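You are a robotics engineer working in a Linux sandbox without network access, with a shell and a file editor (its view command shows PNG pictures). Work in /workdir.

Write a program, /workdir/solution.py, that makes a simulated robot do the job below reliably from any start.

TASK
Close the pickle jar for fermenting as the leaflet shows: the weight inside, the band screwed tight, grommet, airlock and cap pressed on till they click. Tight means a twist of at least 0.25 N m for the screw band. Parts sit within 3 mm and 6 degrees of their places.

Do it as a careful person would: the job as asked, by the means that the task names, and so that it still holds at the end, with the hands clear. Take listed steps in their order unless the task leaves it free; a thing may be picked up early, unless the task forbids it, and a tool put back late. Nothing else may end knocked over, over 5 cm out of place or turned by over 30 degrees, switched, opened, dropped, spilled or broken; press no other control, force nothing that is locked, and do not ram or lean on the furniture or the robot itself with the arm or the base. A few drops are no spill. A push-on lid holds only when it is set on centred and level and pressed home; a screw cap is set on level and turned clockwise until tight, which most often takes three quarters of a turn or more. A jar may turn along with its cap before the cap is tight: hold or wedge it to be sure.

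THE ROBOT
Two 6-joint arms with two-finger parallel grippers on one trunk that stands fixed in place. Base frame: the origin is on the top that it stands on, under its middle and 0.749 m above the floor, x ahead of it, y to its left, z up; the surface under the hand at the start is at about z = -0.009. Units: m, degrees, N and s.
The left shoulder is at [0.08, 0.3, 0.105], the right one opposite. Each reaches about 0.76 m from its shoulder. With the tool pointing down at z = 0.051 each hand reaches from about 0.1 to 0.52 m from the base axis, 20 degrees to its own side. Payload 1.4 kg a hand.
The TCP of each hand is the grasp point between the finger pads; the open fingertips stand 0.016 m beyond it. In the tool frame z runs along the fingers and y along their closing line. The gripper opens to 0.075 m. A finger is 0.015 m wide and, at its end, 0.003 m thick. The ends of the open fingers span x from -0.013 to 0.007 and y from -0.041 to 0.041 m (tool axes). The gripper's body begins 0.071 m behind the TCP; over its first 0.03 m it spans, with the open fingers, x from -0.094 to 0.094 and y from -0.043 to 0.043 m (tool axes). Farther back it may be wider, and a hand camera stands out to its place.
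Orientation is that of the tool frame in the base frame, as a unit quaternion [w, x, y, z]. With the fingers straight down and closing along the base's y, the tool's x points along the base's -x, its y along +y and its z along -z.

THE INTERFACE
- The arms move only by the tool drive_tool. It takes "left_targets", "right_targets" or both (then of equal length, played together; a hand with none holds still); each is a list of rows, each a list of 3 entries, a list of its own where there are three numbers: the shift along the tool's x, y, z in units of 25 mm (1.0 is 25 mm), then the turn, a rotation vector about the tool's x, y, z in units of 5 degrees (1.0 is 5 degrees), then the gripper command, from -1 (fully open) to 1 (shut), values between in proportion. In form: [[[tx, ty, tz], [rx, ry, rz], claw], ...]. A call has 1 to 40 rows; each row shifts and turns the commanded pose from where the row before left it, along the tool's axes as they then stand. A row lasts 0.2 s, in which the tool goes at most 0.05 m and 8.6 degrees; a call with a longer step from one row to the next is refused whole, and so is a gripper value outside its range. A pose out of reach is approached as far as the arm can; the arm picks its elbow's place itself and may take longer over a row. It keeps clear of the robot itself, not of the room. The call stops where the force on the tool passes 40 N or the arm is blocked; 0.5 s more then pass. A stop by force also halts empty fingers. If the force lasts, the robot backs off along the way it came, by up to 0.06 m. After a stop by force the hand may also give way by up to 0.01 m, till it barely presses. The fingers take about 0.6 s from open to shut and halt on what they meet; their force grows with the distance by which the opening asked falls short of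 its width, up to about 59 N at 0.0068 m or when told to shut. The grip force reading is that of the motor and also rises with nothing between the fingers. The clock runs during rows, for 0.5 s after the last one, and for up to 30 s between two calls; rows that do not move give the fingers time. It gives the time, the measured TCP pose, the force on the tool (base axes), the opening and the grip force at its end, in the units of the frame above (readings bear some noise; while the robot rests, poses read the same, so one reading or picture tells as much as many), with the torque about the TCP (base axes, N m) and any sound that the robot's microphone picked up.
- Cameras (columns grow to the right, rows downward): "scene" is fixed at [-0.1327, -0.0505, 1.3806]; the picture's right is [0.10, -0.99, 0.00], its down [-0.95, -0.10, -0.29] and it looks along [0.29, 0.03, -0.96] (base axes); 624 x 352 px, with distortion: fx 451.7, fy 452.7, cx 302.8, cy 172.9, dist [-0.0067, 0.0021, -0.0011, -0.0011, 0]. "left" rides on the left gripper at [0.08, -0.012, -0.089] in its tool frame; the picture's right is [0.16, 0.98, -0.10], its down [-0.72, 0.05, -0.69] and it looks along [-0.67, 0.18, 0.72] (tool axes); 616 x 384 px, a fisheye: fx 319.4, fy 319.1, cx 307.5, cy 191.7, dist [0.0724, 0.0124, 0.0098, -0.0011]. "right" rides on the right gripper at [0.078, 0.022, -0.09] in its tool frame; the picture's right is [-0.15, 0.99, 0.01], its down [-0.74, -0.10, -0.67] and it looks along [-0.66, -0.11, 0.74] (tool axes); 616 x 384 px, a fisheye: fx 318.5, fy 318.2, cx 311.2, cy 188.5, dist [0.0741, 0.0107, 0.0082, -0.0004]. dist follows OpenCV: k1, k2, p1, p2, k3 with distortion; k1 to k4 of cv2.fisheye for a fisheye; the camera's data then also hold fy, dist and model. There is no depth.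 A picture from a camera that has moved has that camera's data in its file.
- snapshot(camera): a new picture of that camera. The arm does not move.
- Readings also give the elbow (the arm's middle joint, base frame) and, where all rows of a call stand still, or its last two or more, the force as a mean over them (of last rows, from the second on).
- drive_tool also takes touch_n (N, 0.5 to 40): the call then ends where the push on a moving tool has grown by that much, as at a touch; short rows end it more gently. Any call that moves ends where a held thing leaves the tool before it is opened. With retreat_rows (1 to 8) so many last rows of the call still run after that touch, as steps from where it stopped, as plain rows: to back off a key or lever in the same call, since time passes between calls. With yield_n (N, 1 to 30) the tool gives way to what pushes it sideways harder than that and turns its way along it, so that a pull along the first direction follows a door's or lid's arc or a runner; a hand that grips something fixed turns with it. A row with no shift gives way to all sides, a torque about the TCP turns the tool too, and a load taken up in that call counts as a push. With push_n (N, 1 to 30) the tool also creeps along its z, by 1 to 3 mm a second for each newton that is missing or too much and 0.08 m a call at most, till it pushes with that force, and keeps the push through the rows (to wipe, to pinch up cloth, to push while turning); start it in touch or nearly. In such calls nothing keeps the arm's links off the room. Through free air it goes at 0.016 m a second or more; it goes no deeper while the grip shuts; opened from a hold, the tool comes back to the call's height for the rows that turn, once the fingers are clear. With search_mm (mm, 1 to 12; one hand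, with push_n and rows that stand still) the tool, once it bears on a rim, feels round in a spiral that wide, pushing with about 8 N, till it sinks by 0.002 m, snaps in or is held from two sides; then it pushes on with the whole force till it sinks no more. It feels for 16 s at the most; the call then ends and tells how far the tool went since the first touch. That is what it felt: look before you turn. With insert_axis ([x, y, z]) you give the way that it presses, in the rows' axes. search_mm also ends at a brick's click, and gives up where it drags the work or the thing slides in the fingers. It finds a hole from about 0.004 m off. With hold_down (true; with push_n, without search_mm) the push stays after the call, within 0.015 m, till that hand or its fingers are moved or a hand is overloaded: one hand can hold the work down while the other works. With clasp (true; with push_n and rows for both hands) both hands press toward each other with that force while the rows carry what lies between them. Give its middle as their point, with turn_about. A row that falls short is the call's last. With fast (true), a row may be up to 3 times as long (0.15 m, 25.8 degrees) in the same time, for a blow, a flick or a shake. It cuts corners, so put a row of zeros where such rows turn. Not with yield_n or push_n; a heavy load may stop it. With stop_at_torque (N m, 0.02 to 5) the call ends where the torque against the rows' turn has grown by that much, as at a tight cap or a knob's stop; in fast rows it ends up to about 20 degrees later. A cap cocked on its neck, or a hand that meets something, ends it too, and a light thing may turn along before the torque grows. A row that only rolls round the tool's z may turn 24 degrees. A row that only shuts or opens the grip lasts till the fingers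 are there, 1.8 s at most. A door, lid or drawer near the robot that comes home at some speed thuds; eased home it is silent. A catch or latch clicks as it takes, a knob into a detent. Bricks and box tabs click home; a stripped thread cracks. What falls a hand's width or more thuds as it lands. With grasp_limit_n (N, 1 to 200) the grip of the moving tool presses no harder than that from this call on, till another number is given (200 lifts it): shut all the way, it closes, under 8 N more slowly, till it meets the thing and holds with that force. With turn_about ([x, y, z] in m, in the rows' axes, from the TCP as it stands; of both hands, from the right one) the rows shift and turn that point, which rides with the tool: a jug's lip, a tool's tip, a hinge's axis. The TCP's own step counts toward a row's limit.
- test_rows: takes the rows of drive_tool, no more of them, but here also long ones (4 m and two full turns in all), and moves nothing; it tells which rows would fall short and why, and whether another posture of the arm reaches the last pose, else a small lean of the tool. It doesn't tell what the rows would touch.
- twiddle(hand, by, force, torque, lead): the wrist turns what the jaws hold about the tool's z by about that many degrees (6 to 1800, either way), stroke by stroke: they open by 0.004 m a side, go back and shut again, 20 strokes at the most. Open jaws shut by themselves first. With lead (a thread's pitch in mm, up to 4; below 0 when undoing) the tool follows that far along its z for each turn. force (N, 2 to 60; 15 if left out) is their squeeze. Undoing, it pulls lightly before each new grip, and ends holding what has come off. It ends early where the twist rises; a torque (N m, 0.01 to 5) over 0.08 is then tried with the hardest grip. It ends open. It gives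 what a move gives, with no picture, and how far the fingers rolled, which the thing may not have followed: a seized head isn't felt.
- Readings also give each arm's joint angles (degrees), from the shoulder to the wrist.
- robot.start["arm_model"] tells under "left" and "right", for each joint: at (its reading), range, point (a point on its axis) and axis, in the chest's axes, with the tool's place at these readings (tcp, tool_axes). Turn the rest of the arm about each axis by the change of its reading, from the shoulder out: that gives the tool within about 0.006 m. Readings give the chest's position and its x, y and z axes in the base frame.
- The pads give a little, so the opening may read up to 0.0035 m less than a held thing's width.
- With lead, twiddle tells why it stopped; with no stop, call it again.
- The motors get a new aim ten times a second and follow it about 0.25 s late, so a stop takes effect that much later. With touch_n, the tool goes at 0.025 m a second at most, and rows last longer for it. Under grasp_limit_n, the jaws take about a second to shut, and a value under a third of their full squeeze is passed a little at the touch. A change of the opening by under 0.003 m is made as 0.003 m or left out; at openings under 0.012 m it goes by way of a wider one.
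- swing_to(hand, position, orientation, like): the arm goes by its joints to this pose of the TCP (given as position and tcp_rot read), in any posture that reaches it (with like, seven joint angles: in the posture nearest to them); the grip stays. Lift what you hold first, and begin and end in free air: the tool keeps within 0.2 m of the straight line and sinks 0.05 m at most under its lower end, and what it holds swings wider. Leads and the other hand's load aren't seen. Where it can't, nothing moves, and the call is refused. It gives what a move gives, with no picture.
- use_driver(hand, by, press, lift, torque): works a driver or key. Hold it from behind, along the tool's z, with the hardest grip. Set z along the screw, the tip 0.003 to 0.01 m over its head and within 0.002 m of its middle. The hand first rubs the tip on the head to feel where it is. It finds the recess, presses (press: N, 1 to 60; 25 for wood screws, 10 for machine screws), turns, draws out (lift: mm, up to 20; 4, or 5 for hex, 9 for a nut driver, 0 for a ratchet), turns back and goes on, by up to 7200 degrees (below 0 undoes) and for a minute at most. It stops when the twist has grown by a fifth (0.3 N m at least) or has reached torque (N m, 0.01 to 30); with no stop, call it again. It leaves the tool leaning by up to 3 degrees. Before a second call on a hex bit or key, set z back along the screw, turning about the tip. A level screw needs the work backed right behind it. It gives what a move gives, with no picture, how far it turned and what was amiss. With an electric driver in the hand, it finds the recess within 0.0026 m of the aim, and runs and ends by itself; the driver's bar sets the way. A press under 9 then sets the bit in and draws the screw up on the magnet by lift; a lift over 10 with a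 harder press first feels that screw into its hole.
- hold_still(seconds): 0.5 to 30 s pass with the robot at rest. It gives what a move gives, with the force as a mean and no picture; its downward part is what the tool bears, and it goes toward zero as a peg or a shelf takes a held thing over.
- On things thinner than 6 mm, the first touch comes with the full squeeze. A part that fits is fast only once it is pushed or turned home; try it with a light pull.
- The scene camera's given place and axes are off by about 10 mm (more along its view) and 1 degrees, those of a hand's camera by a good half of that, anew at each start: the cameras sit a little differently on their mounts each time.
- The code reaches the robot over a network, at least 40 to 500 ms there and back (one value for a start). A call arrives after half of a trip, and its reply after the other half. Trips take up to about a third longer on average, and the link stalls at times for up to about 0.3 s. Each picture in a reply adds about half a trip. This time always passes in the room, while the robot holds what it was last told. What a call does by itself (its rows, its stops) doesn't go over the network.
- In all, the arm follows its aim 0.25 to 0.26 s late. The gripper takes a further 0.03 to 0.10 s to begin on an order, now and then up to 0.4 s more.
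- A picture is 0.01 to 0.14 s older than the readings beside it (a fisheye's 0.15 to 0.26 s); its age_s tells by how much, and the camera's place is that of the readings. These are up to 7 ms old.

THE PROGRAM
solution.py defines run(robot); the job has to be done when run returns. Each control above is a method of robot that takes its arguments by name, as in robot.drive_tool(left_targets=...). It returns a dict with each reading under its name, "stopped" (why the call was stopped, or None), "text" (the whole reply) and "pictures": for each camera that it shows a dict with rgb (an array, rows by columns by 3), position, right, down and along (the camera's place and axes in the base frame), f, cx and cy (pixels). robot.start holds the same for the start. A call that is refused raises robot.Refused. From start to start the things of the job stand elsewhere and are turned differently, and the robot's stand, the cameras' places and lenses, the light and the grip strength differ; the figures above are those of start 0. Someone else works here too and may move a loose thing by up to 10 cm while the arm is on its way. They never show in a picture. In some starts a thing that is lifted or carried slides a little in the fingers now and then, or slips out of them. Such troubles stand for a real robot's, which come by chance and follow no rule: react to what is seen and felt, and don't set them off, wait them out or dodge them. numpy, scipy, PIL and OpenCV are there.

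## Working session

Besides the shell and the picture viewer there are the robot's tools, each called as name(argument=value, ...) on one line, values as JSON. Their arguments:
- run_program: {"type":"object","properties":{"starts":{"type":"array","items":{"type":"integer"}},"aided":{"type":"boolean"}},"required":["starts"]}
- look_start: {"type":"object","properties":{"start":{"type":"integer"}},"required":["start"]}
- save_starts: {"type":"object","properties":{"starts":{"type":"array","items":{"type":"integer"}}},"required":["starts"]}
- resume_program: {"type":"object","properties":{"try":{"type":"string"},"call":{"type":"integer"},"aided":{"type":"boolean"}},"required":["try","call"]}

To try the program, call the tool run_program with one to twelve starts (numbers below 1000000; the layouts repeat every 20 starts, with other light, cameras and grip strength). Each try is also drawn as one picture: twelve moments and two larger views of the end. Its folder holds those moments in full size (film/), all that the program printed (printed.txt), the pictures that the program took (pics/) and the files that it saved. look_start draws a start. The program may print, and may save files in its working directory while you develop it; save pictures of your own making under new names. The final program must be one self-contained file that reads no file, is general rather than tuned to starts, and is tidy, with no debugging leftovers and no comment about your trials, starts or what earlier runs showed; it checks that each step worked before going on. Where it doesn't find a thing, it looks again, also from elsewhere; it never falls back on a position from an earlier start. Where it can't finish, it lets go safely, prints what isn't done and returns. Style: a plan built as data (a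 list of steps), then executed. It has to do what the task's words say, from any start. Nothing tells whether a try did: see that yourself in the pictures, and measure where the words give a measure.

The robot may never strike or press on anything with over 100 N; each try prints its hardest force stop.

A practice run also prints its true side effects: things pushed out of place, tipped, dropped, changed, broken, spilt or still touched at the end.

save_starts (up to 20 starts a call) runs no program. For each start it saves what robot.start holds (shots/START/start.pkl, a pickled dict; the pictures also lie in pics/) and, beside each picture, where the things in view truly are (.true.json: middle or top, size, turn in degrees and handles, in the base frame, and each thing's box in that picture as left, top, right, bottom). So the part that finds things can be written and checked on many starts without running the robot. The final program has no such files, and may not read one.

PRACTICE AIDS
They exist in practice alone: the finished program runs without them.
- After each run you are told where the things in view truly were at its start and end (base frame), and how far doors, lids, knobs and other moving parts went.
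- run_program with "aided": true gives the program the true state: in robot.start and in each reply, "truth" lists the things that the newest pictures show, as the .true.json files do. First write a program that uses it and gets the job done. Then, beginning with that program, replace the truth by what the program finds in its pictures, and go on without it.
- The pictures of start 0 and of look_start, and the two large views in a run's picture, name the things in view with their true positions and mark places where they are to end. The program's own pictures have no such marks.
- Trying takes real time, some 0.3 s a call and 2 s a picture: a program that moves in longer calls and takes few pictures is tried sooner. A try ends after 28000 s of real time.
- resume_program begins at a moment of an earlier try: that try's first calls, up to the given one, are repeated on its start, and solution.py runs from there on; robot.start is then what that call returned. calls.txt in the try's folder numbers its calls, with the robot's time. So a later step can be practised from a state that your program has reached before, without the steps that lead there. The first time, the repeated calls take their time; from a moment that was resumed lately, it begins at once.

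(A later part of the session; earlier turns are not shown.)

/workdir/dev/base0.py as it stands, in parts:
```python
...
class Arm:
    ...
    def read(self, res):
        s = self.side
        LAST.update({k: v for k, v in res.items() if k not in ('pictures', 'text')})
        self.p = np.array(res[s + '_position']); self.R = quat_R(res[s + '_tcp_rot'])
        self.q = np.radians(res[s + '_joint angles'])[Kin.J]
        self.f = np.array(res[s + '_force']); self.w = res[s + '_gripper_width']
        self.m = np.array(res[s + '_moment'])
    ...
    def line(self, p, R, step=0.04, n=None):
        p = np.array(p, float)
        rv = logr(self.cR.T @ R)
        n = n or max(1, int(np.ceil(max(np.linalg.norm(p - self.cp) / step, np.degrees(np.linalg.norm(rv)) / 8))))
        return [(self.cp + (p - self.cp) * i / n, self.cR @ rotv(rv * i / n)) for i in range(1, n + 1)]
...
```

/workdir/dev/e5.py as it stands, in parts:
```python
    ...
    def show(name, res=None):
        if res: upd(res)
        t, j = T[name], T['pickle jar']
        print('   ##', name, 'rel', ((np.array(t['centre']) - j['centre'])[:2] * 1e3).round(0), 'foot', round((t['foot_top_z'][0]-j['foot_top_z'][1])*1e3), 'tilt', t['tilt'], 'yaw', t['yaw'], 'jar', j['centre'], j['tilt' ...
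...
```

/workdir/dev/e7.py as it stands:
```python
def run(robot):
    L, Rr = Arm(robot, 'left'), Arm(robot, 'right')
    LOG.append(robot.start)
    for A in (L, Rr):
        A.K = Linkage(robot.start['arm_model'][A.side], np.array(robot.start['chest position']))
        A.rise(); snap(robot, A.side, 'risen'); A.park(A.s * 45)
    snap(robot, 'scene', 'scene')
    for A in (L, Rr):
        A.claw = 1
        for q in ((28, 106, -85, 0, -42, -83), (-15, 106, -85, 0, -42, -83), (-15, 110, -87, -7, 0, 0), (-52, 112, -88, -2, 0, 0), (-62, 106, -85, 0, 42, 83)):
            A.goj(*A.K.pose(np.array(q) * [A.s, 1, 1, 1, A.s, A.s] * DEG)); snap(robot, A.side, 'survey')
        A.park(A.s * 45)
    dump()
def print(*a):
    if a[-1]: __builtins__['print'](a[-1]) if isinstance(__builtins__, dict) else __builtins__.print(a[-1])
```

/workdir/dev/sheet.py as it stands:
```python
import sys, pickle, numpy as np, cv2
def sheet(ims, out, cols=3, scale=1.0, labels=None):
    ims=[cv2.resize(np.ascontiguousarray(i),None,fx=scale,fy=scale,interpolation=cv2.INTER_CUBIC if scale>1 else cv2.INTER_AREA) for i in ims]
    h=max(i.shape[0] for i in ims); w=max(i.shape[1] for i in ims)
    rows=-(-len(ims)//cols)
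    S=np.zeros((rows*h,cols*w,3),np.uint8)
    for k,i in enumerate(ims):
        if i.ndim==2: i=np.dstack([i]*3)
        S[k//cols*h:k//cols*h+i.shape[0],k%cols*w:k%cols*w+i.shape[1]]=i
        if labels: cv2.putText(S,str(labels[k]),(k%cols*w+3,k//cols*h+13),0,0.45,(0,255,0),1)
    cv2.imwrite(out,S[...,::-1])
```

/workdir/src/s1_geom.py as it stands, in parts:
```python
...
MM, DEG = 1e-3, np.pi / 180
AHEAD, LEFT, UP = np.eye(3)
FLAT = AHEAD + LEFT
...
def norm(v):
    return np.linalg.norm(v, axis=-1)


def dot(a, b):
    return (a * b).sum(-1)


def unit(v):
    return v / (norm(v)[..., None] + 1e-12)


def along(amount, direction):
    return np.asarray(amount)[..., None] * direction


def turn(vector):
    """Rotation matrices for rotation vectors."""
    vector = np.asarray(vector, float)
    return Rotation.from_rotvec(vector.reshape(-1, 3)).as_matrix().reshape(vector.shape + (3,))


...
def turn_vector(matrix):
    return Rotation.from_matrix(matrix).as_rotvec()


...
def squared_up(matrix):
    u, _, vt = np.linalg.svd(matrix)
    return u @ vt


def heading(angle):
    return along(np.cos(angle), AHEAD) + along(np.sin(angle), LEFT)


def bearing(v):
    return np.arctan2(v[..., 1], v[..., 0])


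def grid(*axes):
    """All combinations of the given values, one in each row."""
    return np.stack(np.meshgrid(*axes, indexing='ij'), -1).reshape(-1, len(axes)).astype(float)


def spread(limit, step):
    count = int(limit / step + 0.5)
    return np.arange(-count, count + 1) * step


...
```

View /workdir/v/a.png

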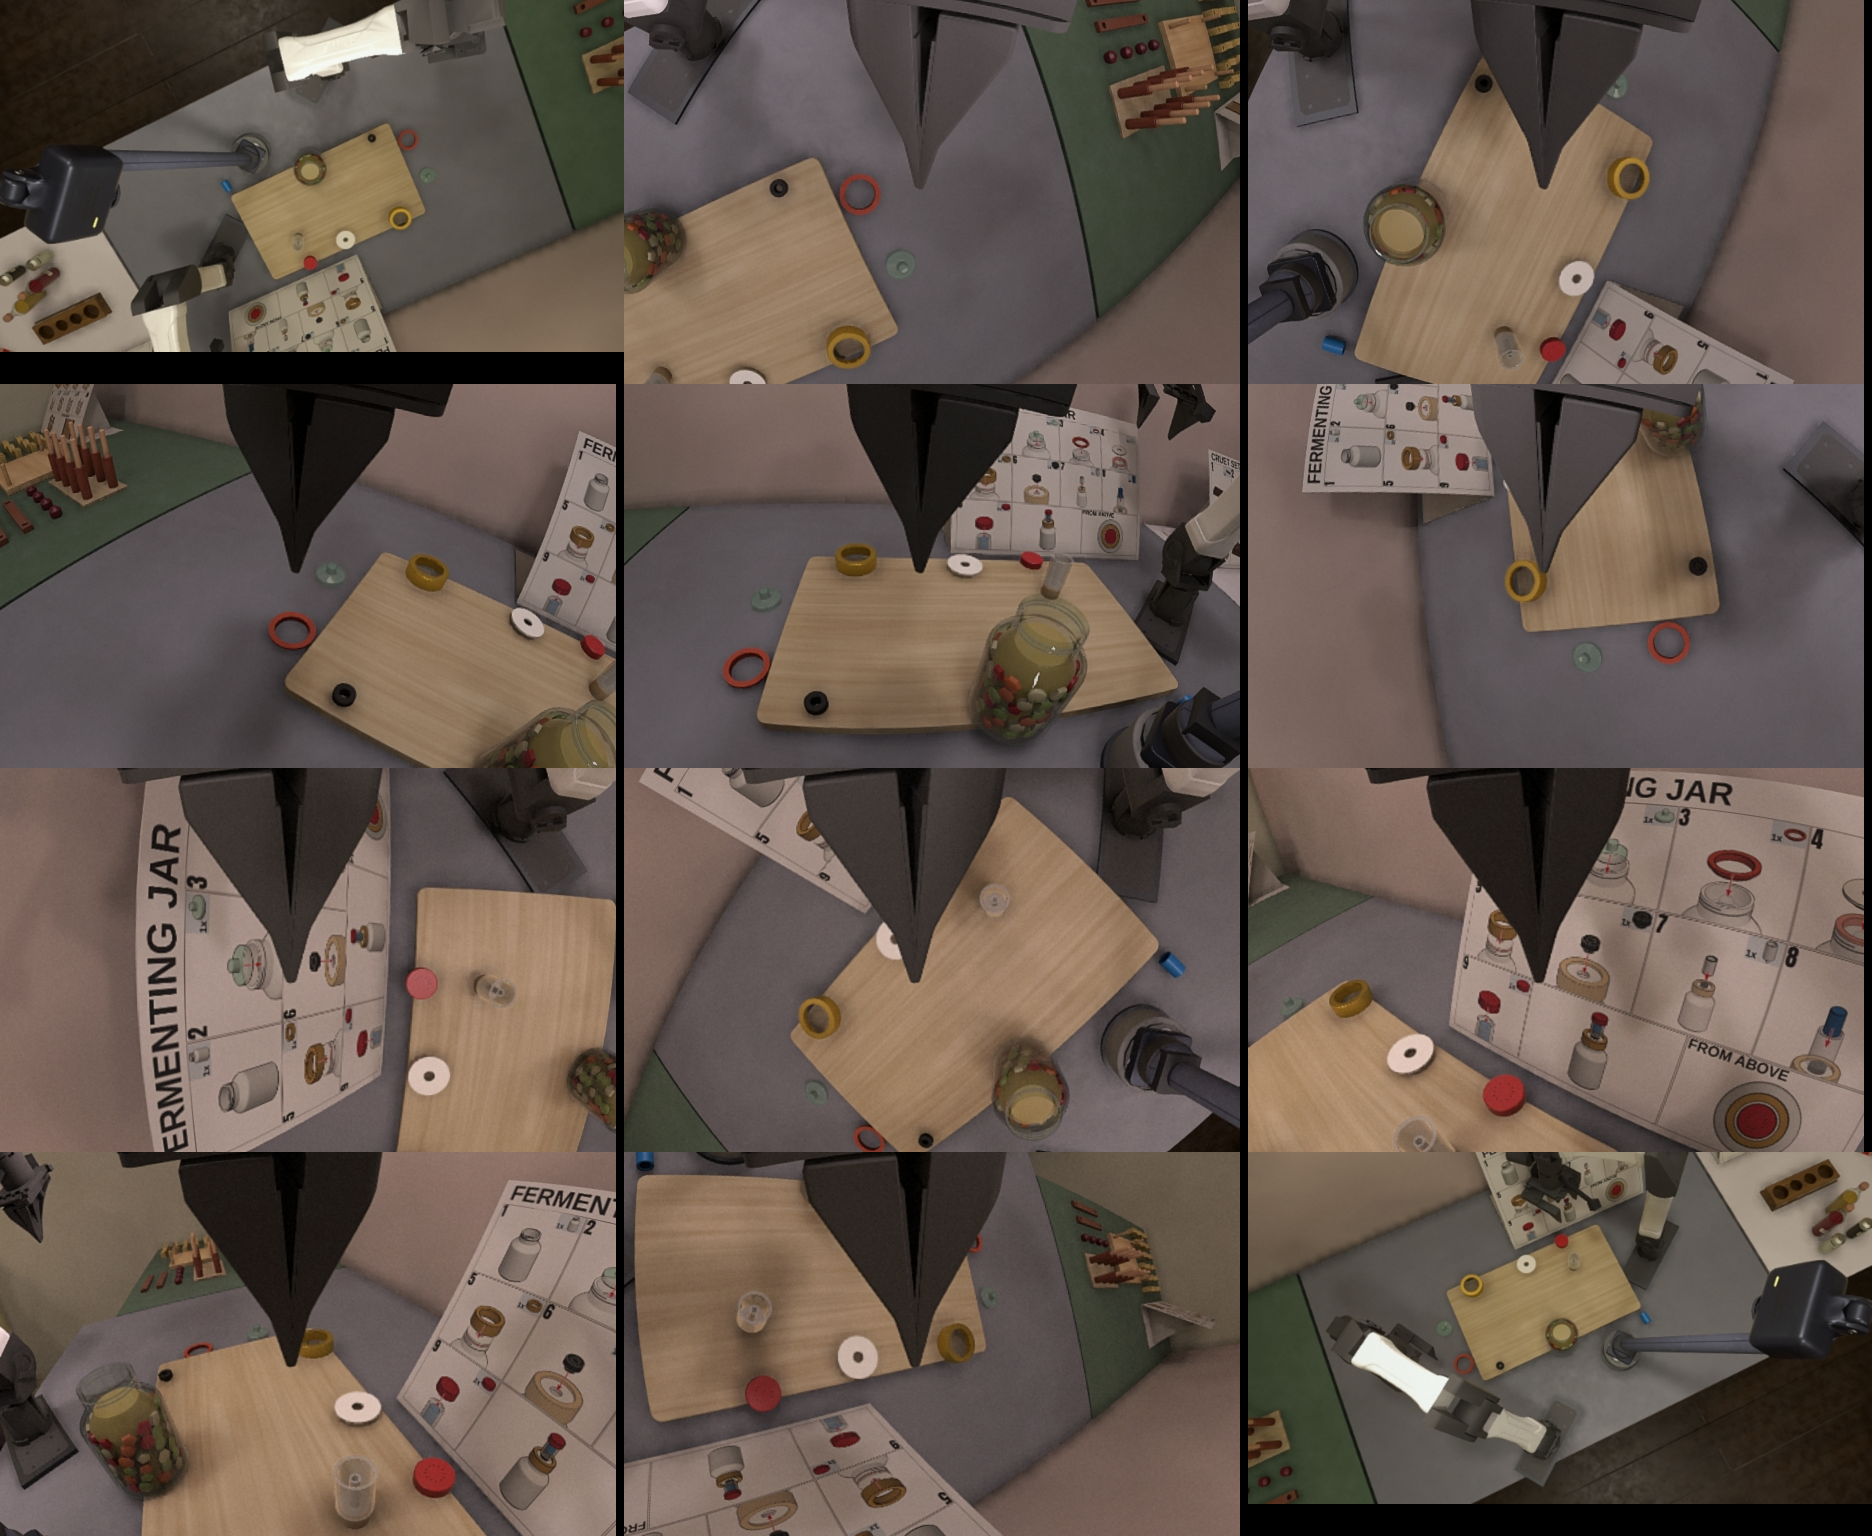

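```bash
cd /workdir/src && cat > s2_vision.py <<'E'

# ---------------------------------------------------------------- pictures

def blurred(image, sigma):
    return cv2.GaussianBlur(np.asarray(image, np.float32), (0, 0), sigma)


def sample(image, pixels, mode=cv2.INTER_LINEAR):
    """Values of an image at fractional pixels, zero outside it."""
    flat = np.asarray(pixels, np.float32).reshape(-1, 2)
    padded = np.vstack([flat, np.zeros((256 - len(flat) % 256, 2), np.float32)]).reshape(-1, 256, 2)
    values = cv2.remap(image, padded, None, mode).reshape((-1,) + image.shape[2:])
    return values[:len(flat)].reshape(np.shape(pixels)[:-1] + image.shape[2:])


class View:
    """A picture with its lens and the best known pose of its camera."""

    def __init__(self, picture):
        self.image = blurred(picture['rgb'], 0.6)
        self.eye = np.array(picture['position'], float)
        self.axes = squared_up(np.array([picture['right'], picture['down'], picture['along']]).T)
        self.focus = np.array([picture['f'], picture.get('fy', picture['f'])])
        self.centre = np.array([picture['cx'], picture['cy']])
        self.bend = np.array(picture.get('dist', np.zeros(5)), float)
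        self.fisheye = picture.get('model') == 'fisheye'
        self.clear = np.zeros(self.image.shape[:2], np.float32)
        self.clear[3:-3, 3:-3] = 1
        self.wood = np.ones(3)

    def project(self, points):
        x, y, z = np.moveaxis((points - self.eye) @ self.axes, -1, 0)
        k = self.bend
        if self.fisheye:
            radius = np.hypot(x, y) + 1e-12
            angle = np.arctan2(radius, z)
            s = np.minimum(angle ** 2, 2.5)
            scale = angle * (1 + s * (k[0] + s * (k[1] + s * (k[2] + s * k[3])))) / radius
            return np.stack([x * scale, y * scale], -1) * self.focus + self.centre
        x, y = np.clip([x, y] / np.maximum(z, MM), -2, 2)
        s = x * x + y * y
        scale = 1 + s * (k[0] + s * (k[1] + s * k[4])) + 2 * k[2] * y + 2 * k[3] * x
        return np.stack([x * scale + k[3] * s, y * scale + k[2] * s], -1) * self.focus + self.centre

    def pixel_size(self, point):
        return norm(point - self.eye) / self.focus[0]

    def sees(self, points):
        return sample(self.clear, self.project(points))

    def cover(self, corners, margin=2):
        """Marks the part of the picture that a convex body takes up as unusable."""
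        share = np.linspace(0, 1, 7)[:, None, None, None]
        points = (corners[:, None] * share + corners * (1 - share)).reshape(-1, 3)
        points = points[unit(points - self.eye) @ self.axes[:, 2] > 0.2]
        if len(points):
            hull = cv2.convexHull(self.project(points).round().astype(np.int32))
            cv2.fillConvexPoly(self.clear, hull, 0)
            cv2.polylines(self.clear, [hull], True, 0, 2 * margin)

    @cached_property
    def grain(self):
        """Edge direction as a doubled angle, near unit length on edges of any contrast."""
        smooth = blurred(self.image, 0.55)
        gx = cv2.Sobel(smooth, cv2.CV_32F, 1, 0, scale=1 / 8)
        gy = cv2.Sobel(smooth, cv2.CV_32F, 0, 1, scale=1 / 8)
        energy = dot(gx, gx) + dot(gy, gy)
        level = cv2.dilate(energy, np.ones((3, 3))) + 4 * np.median(energy) + 2
        return (np.dstack([dot(gx, gx) - dot(gy, gy), 2 * dot(gx, gy)]) * (self.clear / level)[..., None])

    @cached_property
    def soft_grain(self):
        return blurred(self.grain, 1.5)

    @cached_property
    def warmth(self):
        return blurred(np.log((self.image[..., 0] + 15) / (self.image[..., 2] + 15)), 1.2)

    def trace(self, points, tangents):
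        """Pixels and picture normals of edge points."""
        pixels = self.project(points)
        return pixels, unit(self.project(points + 1e-4 * tangents) - pixels)[..., ::-1] * [-1, 1]

    def agreement(self, pixels, normals, soft=False):
        """How well the picture's edges agree with the given ones, from -1 to 1 for each point."""
        x, y = np.moveaxis(normals, -1, 0)
        grain = sample(self.soft_grain if soft else self.grain, pixels)
        return grain[..., 0] * (x * x - y * y) + grain[..., 1] * 2 * x * y

    def nearest_edges(self, pixels, normals, reach):
        """Offsets along the normals to the likeliest edges within reach pixels, and their weights."""
        steps = np.arange(-reach - 1.5, reach + 1.6, 0.5)
        lines = pixels[:, None] + steps[:, None] * normals[:, None]
        sideways = along([-1.5, 0, 1.5], np.ones(2))[:, None, None] * normals[:, None, ::-1] * [-1, 1]
        profile = sample(self.image, lines + sideways, cv2.INTER_CUBIC).mean(0)
        slope, steps = norm(profile[:, 2:] - profile[:, :-2]), steps[2:-2]
        middle = slope[:, 1:-1]
        peaks = (middle >= slope[:, :-2]) & (middle > slope[:, 2:]) & (sample(self.clear, lines[:, 2:-2]) > 0.9)
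        merit = peaks * middle / (middle + 10) * np.exp(-(steps / reach) ** 2)
        rows, best = np.arange(len(pixels)), merit.argmax(1)
        before, top, after = (slope[rows, best + i] for i in range(3))
        offsets = steps[best] + 0.25 * np.clip((before - after) / np.minimum(before - 2 * top + after, -1e-6), -1, 1)
        return offsets, (merit[rows, best] > 0) * top ** 2 / (top ** 2 + 25)


# ---------------------------------------------------------------- fitting shapes to pictures

@dataclass
class Pose:
    """Where a body is, how sure that is, and how well the pictures bear it out."""
    place: np.ndarray
    axes: np.ndarray
    support: float = 0.0
    doubt: np.ndarray = None

    @property
    def axis(self):
        return self.axes[:, 2]

    def at(self, height):
        return self.place + along(height, self.axis)

    def to_world(self, points):
        return self.place + points @ self.axes.T

    def to_own(self, points):
        return (points - self.place) @ self.axes

    def carrying(self, other):
        return Pose(self.to_world(other.place), self.axes @ other.axes, other.support)

    def seen_from(self, other):
        return Pose(other.to_own(self.place), other.axes.T @ self.axes, self.support)


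class Wire:
    """A rigid set of straight edges."""

    def __init__(self, segments, gap):
        points, tangents = [], []
        for a, b in np.asarray(segments):
            share = np.linspace(0, 1, int(norm(b - a) / gap) + 2)[1:-1, None]
            points.append(a + share * (b - a))
            tangents.append(unit(b - a) + 0 * share)
        self.points, self.tangents = np.vstack(points), np.vstack(tangents)

    def edges(self, view, pose):
        return pose.to_world(self.points), self.tangents @ pose.axes.T


class Turned:
    """A body of revolution. Section, rims and walls are (radius, height) pairs in millimetres."""

    def __init__(self, section, rims, walls):
        self.rims, self.walls = np.array(rims) * MM, np.reshape(walls, (-1, 4)) * MM
        self.radius, self.height = np.vstack([np.array(section) * MM, self.rims]).max(0)
        self.solid = np.zeros((1400, 450), np.uint8)
        cv2.fillPoly(self.solid, [np.round(np.array(section) * 10 + [0, 10]).astype(np.int32)], 1)
        self.solid = cv2.erode(self.solid, np.ones((5, 5), np.uint8))

    def hidden(self, points, eye):
        way = points[:, None] + unit(eye - points)[:, None] * np.arange(0.5, 70, 0.8)[:, None] * MM
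        rows = np.clip(way[..., 2] * 1e4 + 10.5, 0, 1399).astype(int)
        columns = np.minimum(np.hypot(way[..., 0], way[..., 1]) * 1e4 + 0.5, 449).astype(int)
        return self.solid[rows, columns].any(1)

    def edges(self, view, pose, gap=3.0):
        """Points and tangents, gap pixels apart, on the rims and outlines that the view can see."""
        eye = pose.to_own(view.eye)
        step = gap * view.pixel_size(pose.at(self.height))
        points, tangents = [], []
        for radius, height in self.rims:
            angles = np.linspace(0, 2 * np.pi, int(np.clip(2 * np.pi * radius / step, 8, 150)), endpoint=False)
            points.append(radius * heading(angles) + height * UP)
            tangents.append(heading(angles + np.pi / 2))
        for r0, z0, r1, z1 in self.walls:
            grazing = (r0 + (r1 - r0) * (eye[2] - z0) / (z1 - z0)) / (norm(eye * FLAT) + 1e-9)
            count = max(1, int(np.hypot(r1 - r0, z1 - z0) / step))
            share = (np.arange(count) + 0.5)[:, None] / count
            for side in (1, -1) if abs(grazing) < 1 else ():
                out = heading(bearing(eye) + side * np.arccos(grazing))
                run = (r1 - r0) * out + (z1 - z0) * UP
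                points.append(r0 * out + z0 * UP + share * run)
                tangents.append(unit(run) + 0 * share)
        points, tangents = np.vstack(points), np.vstack(tangents)
        shown = ~self.hidden(points, eye)
        return pose.to_world(points[shown]), tangents[shown] @ pose.axes.T


def support(views, shape, pose):
    """The share of a shape's unhidden edges that the pictures show."""
    found = expected = 0.0
    for view in views:
        pixels, normals = view.trace(*shape.edges(view, pose))
        found += view.agreement(pixels, normals).sum()
        expected += max(sample(view.clear, pixels).sum(), 0.4 * len(pixels))
    return found / max(expected, 1)


def fit(views, shape, guess, shift=0.01, tilt=4 * DEG, reaches=(4, 3, 2, 2, 2), pivot=0.0):
    """Pulls a shape onto the edges in the pictures.

    It may stray from the guess by about shift and tilt (one number, or one for each of its own
    axes), turning about the point at height pivot on its axis.
    """
    own = np.kron(np.eye(2), guess.axes)
    prior = own @ np.diag(np.r_[np.ones(3) * shift, np.ones(3) * tilt] ** -2.0) @ own.T
    pose = guess
    for reach in reaches:
        centre = pose.at(pivot)
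        stiffness = prior.copy()
        pull = prior @ np.r_[guess.at(pivot) - centre, turn_vector(guess.axes @ pose.axes.T)]
        for view in views:
            points, tangents = shape.edges(view, pose)
            pixels, normals = view.trace(points, tangents)
            offsets, weights = view.nearest_edges(pixels, normals, reach)
            weights = weights / (1 + (offsets / (0.3 * reach)) ** 2)
            slide = dot(view.project(points + 1e-5 * np.eye(3)[:, None]) - pixels, normals).T / 1e-5
            rates = np.hstack([slide, np.cross(points - centre, slide)])
            stiffness += rates.T @ (rates * weights[:, None])
            pull += rates.T @ (weights * offsets)
        step = np.linalg.solve(stiffness, pull)
        axes = turn(step[3:]) @ pose.axes
        pose = Pose(centre + step[:3] - pivot * axes[:, 2], axes)
    return Pose(pose.place, pose.axes, support(views, shape, pose), np.linalg.inv(stiffness))


def best_shifts(views, shape, pose, shifts, count=3):
    """The few distinct shifts of a pose at which its edges agree best with the pictures."""
    scores, total, marks = np.zeros(len(shifts)), 1, []
    for view in views:
        points, tangents = shape.edges(view, pose, 5.0)
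        normals = view.trace(points, tangents)[1]
        scores += view.agreement(view.project(points + shifts[:, None]), normals, soft=True).sum(1)
        total += len(points)
        marks.append(view.project(pose.at(shape.height) + shifts))
    marks, found = np.hstack(marks), []
    while len(found) < count and scores.max() > -np.inf:
        best = scores.argmax()
        found.append(Pose(pose.place + shifts[best], pose.axes, scores[best] / total))
        scores[norm(marks - marks[best]) < 4] = -np.inf
    return found


def best_of(poses):
    return max(poses, key=lambda pose: pose.support)


# A finger in the tool's axes, in millimetres, with y counted outward from its pad.
FINGER_OUTLINE = np.array([(-49.0, 2.17, -32.0), (-7.36, -0.09, 15.26), (5.84, 0.59, 17.3),
                           (5.4, 3.17, 14.9), (5.62, 7.64, -11.28), (5.73, 22.98, -48.3)]) * MM
FINGER_SECTIONS = np.array([[(x, y, z) for x in (front, back) for y in (0, thick)] for z, front, back, thick in (
    (16, -7.5, 6, 3), (-11, -31, 7, 7.7), (-49, -64, 9, 24), (-66, -70, 13, 28))]) * MM


def on_finger(points, side, opening):
    return points * [1, side, 1] + side * opening / 2 * LEFT


def camera_mount(view, tool, opening):
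    """Where a hand's camera truly sits in the tool's axes, from the outline of the fingers in a view."""
    outlines = [on_finger(FINGER_OUTLINE, side, opening)[::-side] for side in (1, -1)]
    fingers = Wire([pair for line in outlines for pair in zip(line, line[1:])], 3 * MM)
    points, tangents = fingers.edges(view, tool)
    normals = view.trace(points, tangents)[1]
    shade = np.log(blurred(view.image.max(2), 1.2) + 10)
    shifts = grid(spread(13, 0.8), spread(13, 0.8), spread(20, 2.5)) @ view.axes.T * MM
    pixels = view.project(points + shifts[:, None])
    contrast = np.tanh(3 * (sample(shade, pixels + 2.5 * normals) - sample(shade, pixels - 2.5 * normals)))
    scores = (contrast + view.agreement(pixels, normals, soft=True)).mean(1)
    seen = fit([view], fingers, Pose(tool.place + shifts[scores.argmax()], tool.axes), 4 * MM, 0.6 * DEG)
    return Pose(view.eye, view.axes, seen.support).seen_from(seen)

E
cat > ../dev/common.py <<'E'
import pickle,json,glob,sys,os,time
os.environ['OMP_NUM_THREADS']=os.environ['OPENBLAS_NUM_THREADS']='1'
for _f in sorted(glob.glob('/workdir/src/s[0-9]_*.py')): exec(compile(open(_f).read(),_f,'exec'))
from sheet import sheet
cv2.setNumThreads(1)
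np.set_printoptions(linewidth=220,suppress=True,precision=2)
NAMES={'pickle jar':'jar','glass weight':'weight','sealing ring':'ring','vented lid':'lid','airlock float':'float','screw band':'band','grommet':'grommet','airlock':'airlock','airlock cap':'cap','pickling board':'board','pickling leaflet':'leaflet'}
def rd(r,h): return Pose(np.array(r[h+'_position']),Rotation.from_quat(np.roll(r[h+'_tcp_rot'],-1)).as_matrix())
def survey_log(s): return pickle.load(open(glob.glob(f'/workdir/runs/01[01]_start{s}/log.pkl')[0],'rb'))
def crop(view, P, size=310, marks=True, pad=24):
    U = view.project(P); u = (U.max(0) + U.min(0)) / 2; k = size / (np.ptp(U, axis=0).max() + pad)
    M = np.array([[-k, 0, size / 2 + k * u[0]], [0, -k, size / 2 + k * u[1]]])
    im = cv2.warpAffine(view.image, M, (size, size), flags=cv2.INTER_CUBIC)
    im = (255 * (im / max(np.percentile(im, 99.5),1)).clip(0, 1) ** 0.7).astype(np.uint8)
    if marks:
        for p,c in zip(U @ M[:, :2].T + M[:, 2],sample(view.clear,U)): cv2.circle(im, tuple((p * 16).astype(int)), 8, (0, 0, 255) if c>.5 else (255,0,255), -1, cv2.LINE_AA, 4)
    return im
def overlay(view, P, im=None, col=(0,255,255)):
    im = view.image.clip(0,255).astype(np.uint8) if im is None else im
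    for p in view.project(P):
        if abs(p).max()<2000: cv2.circle(im, tuple((p * 16).astype(int)), 10, col, -1, cv2.LINE_AA, 4)
    return im
def pmap(f,xs):
    import multiprocessing as mp
    with mp.get_context('fork').Pool(2) as p: return p.map(f,xs,1)
E
cd ../dev && cat > t_mount.py <<'E'
exec(open('common.py').read())
V,X=pickle.load(open('fing2.pkl','rb'))
def one(s):
    st=pickle.load(open(f'../shots/{s}/start.pkl','rb')); out=[]
    for i,h in enumerate(('left','right')):
        v=View(st['pictures'][h]); t=rd(st,h); m0=Pose(v.eye,v.axes).seen_from(t)
        m=camera_mount(v,t,st[h+'_gripper_width']); x=X[2*s+i]
        mo=Pose(m0.to_world(x[:3]*MM),m0.axes@turn(x[3:]*DEG))
        r=[(m.to_own(0*UP)-mo.to_own(0*UP))/MM,turn_vector(mo.axes.T@m.axes)/DEG,[m.support]]
        if s<20:
            l=survey_log(s)[1+i]; m2=camera_mount(View(l['pictures'][h]),rd(l['read'],h),l['read'][h+'_gripper_width'])
            r+=[(m.to_own(0*UP)-m2.to_own(0*UP))/MM,turn_vector(m2.axes.T@m.axes)/DEG,[m2.support]]
        else: r+=[np.full(7,np.nan)]
        out.append(np.concatenate(r))
    return out
t=time.time();A=np.vstack(pmap(one,range(40)));print(time.time()-t)
for f in (np.nanmean,np.nanstd,np.nanmin,np.nanmax): print(f(A,0))
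E
python t_mount.py
```

```text
11.780842542648315
[-0.01 -0.01 -0.01 -0.   -0.02  0.    0.82 -0.01 -0.04  0.03 -0.01 -0.01  0.    0.84]
[0.07 0.05 0.1  0.06 0.12 0.05 0.03 0.03 0.03 0.05 0.04 0.06 0.02 0.04]
[-0.41 -0.23 -0.44 -0.1  -0.43 -0.21  0.73 -0.07 -0.16 -0.07 -0.11 -0.18 -0.05  0.77]
[0.28 0.15 0.47 0.15 0.52 0.16 0.88 0.07 0.02 0.26 0.06 0.16 0.07 0.9 ]
```

```bash
cd /workdir && ls && ls src dev runs && wc -l src/* && cat src/s1_geom.py
```

```text
dev
pics
runs
shots
solution.py
src
start0
v
dev:
base0.py
cal.py
cam.py
common.py
e1.py
e2.py
e3.py
e4.py
e5.py
e6.py
e7.py
fing.pkl
fing2.pkl
fit0.py
fits.pkl
kin.py
lg.py
mkres.py
poses.pkl
sheet.py
t_cam.py
t_err.py
t_err2.py
t_fing.py
t_fing2.py
t_fing3.py
t_fit.py
t_link.py
t_mount.py
t_pose.py
t_reach.py
t_stiff.py
t_zoom.py
tarm.py

runs:
003_start0
004_start0
004_start1
004_start10
004_start2
004_start3
004_start8
005_start1
005_start3
006_start1
006_start3
007_start1
007_start3
008_start3
009_start3
010_start0
010_start1
010_start10
010_start11
010_start2
010_start3
010_start4
010_start5
010_start6
010_start7
010_start8
010_start9
011_start12
011_start13
011_start14
011_start15
011_start16
011_start17
011_start18
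011_start19

src:
s1_geom.py
s2_vision.py
  153 src/s1_geom.py
  273 src/s2_vision.py
  426 total
"""Closes a pickle jar for fermenting with a two-armed robot.

The program surveys the table, calibrates both arms against what their cameras see, and then
works through PLAN. Lengths are metres and angles radians, unless a name or comment says otherwise.
"""
from dataclasses import dataclass
from functools import cached_property
from itertools import product

import cv2
import numpy as np
from scipy.optimize import least_squares
from scipy.spatial.transform import Rotation

MM, DEG = 1e-3, np.pi / 180
AHEAD, LEFT, UP = np.eye(3)
FLAT = AHEAD + LEFT
FULL_OPENING = 0.075


# ---------------------------------------------------------------- geometry

def norm(v):
    return np.linalg.norm(v, axis=-1)


def dot(a, b):
    return (a * b).sum(-1)


def unit(v):
    return v / (norm(v)[..., None] + 1e-12)


def along(amount, direction):
    return np.asarray(amount)[..., None] * direction


def turn(vector):
    """Rotation matrices for rotation vectors."""
    vector = np.asarray(vector, float)
    return Rotation.from_rotvec(vector.reshape(-1, 3)).as_matrix().reshape(vector.shape + (3,))


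def about(axis, angle):
    return turn(along(angle, axis))


def turn_vector(matrix):
    return Rotation.from_matrix(matrix).as_rotvec()


def apply(matrix, v):
    return (matrix @ np.asarray(v)[..., None])[..., 0]


def angle_between(a, b):
    return np.arctan2(norm(np.cross(a, b)), dot(a, b))


def swing(a, b):
    """The shortest rotation that takes direction a to direction b."""
    return about(unit(np.cross(a, b)), angle_between(a, b))


def frame(axis):
    """A rotation whose z is the given axis."""
    x = unit(np.cross(LEFT if abs(axis[1]) < 0.9 else AHEAD, axis))
    return np.array([x, np.cross(axis, x), axis]).T


def squared_up(matrix):
    u, _, vt = np.linalg.svd(matrix)
    return u @ vt


def heading(angle):
    return along(np.cos(angle), AHEAD) + along(np.sin(angle), LEFT)


def bearing(v):
    return np.arctan2(v[..., 1], v[..., 0])


def grid(*axes):
    """All combinations of the given values, one in each row."""
    return np.stack(np.meshgrid(*axes, indexing='ij'), -1).reshape(-1, len(axes)).astype(float)


def spread(limit, step):
    count = int(limit / step + 0.5)
    return np.arange(-count, count + 1) * step


def hand_axes(yaw, pitch, lean=0.0, roll=0.0):
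    """Tool axes for fingers that point down, pitched toward the heading yaw and leant sideways."""
    return (about(UP, yaw) @ about(-LEFT, pitch) @ about(AHEAD, lean)
            @ np.diag([-1.0, 1.0, -1.0]) @ about(UP, roll))


class Linkage:
    """Closed-form kinematics of an arm: base yaw, three pitch joints, wrist lean and roll."""

    def __init__(self, model, chest):
        used = [0, 1, 3, 4, 5, 6]
        points, axes = np.array(model['point'])[used] + chest, np.array(model['axis'])[used]
        tcp, tool = np.array(model['tcp']) + chest, squared_up(np.array(model['tool_axes']).T)
        wrist = points[5] + axes[5] * dot(points[4] - points[5], axes[5])
        self.base = points[0] * FLAT
        plane = np.array([unit((wrist - self.base) * FLAT), UP]).T
        chain = (np.vstack([points[1:4], wrist]) - self.base) @ plane
        self.shoulder, self.lengths = chain[0], norm(np.diff(chain, axis=0))
        self.wrist = (wrist - tcp) @ tool
        q = self.joints(tcp, tool)
        inward = -heading(q[0] + np.pi / 2)
        own_axes = np.array([UP, inward, inward, inward, np.cross(inward, tool[:, 2]), tool[:, 2]])
        travel = np.radians(np.array(model['range']) - np.array(model['at'])[:, None])[used]
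        self.limits = np.sort(q[:, None] + np.sign(dot(own_axes, axes))[:, None] * travel)

    def joints(self, position, axes):
        """Joint angles for tool poses; a pose out of reach gives an elbow beyond its limit."""
        upper, fore, link = self.lengths
        wrist = position + axes @ self.wrist - self.base
        yaw = bearing(wrist)
        local = about(UP, -yaw) @ axes
        pitch = np.arctan2(local[..., 0, 2], -local[..., 2, 2])
        out = norm(wrist * FLAT) - link * np.sin(pitch) - self.shoulder[0]
        up = wrist[..., 2] + link * np.cos(pitch) - self.shoulder[1]
        stretch = (out ** 2 + up ** 2 - upper ** 2 - fore ** 2) / (2 * upper * fore)
        elbow = np.where(stretch < 0.97, -np.arccos(np.clip(stretch, -1, 1)), np.pi)
        shoulder = np.arctan2(up, out) - np.arctan2(fore * np.sin(elbow), upper + fore * np.cos(elbow))
        return np.stack([yaw, shoulder, elbow, pitch - shoulder - elbow,
                         np.arcsin(np.clip(local[..., 1, 2], -1, 1)),
                         np.arctan2(local[..., 1, 0], local[..., 1, 1])], -1)

    def skeleton(self, q):
        """Places of shoulder, elbow, wrist pitch joint and wrist centre."""
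        out = heading(q[..., 0])
        slopes = np.cumsum(q[..., 1:4], -1) - [0, 0, np.pi / 2]
        points = [self.base + self.shoulder[0] * out + self.shoulder[1] * UP]
        for i, length in enumerate(self.lengths):
            points.append(points[-1] + length * (along(np.cos(slopes[..., i]), out)
                                                 + along(np.sin(slopes[..., i]), UP)))
        return points

    def pose(self, q):
        axes = hand_axes(q[..., 0], q[..., 1:4].sum(-1), q[..., 4], q[..., 5])
        return self.skeleton(q)[-1] - axes @ self.wrist, axes

    def slack(self, q):
        """How far the nearest joint is from its limit."""
        return np.minimum(q - self.limits[:, 0], self.limits[:, 1] - q).min(-1)
```

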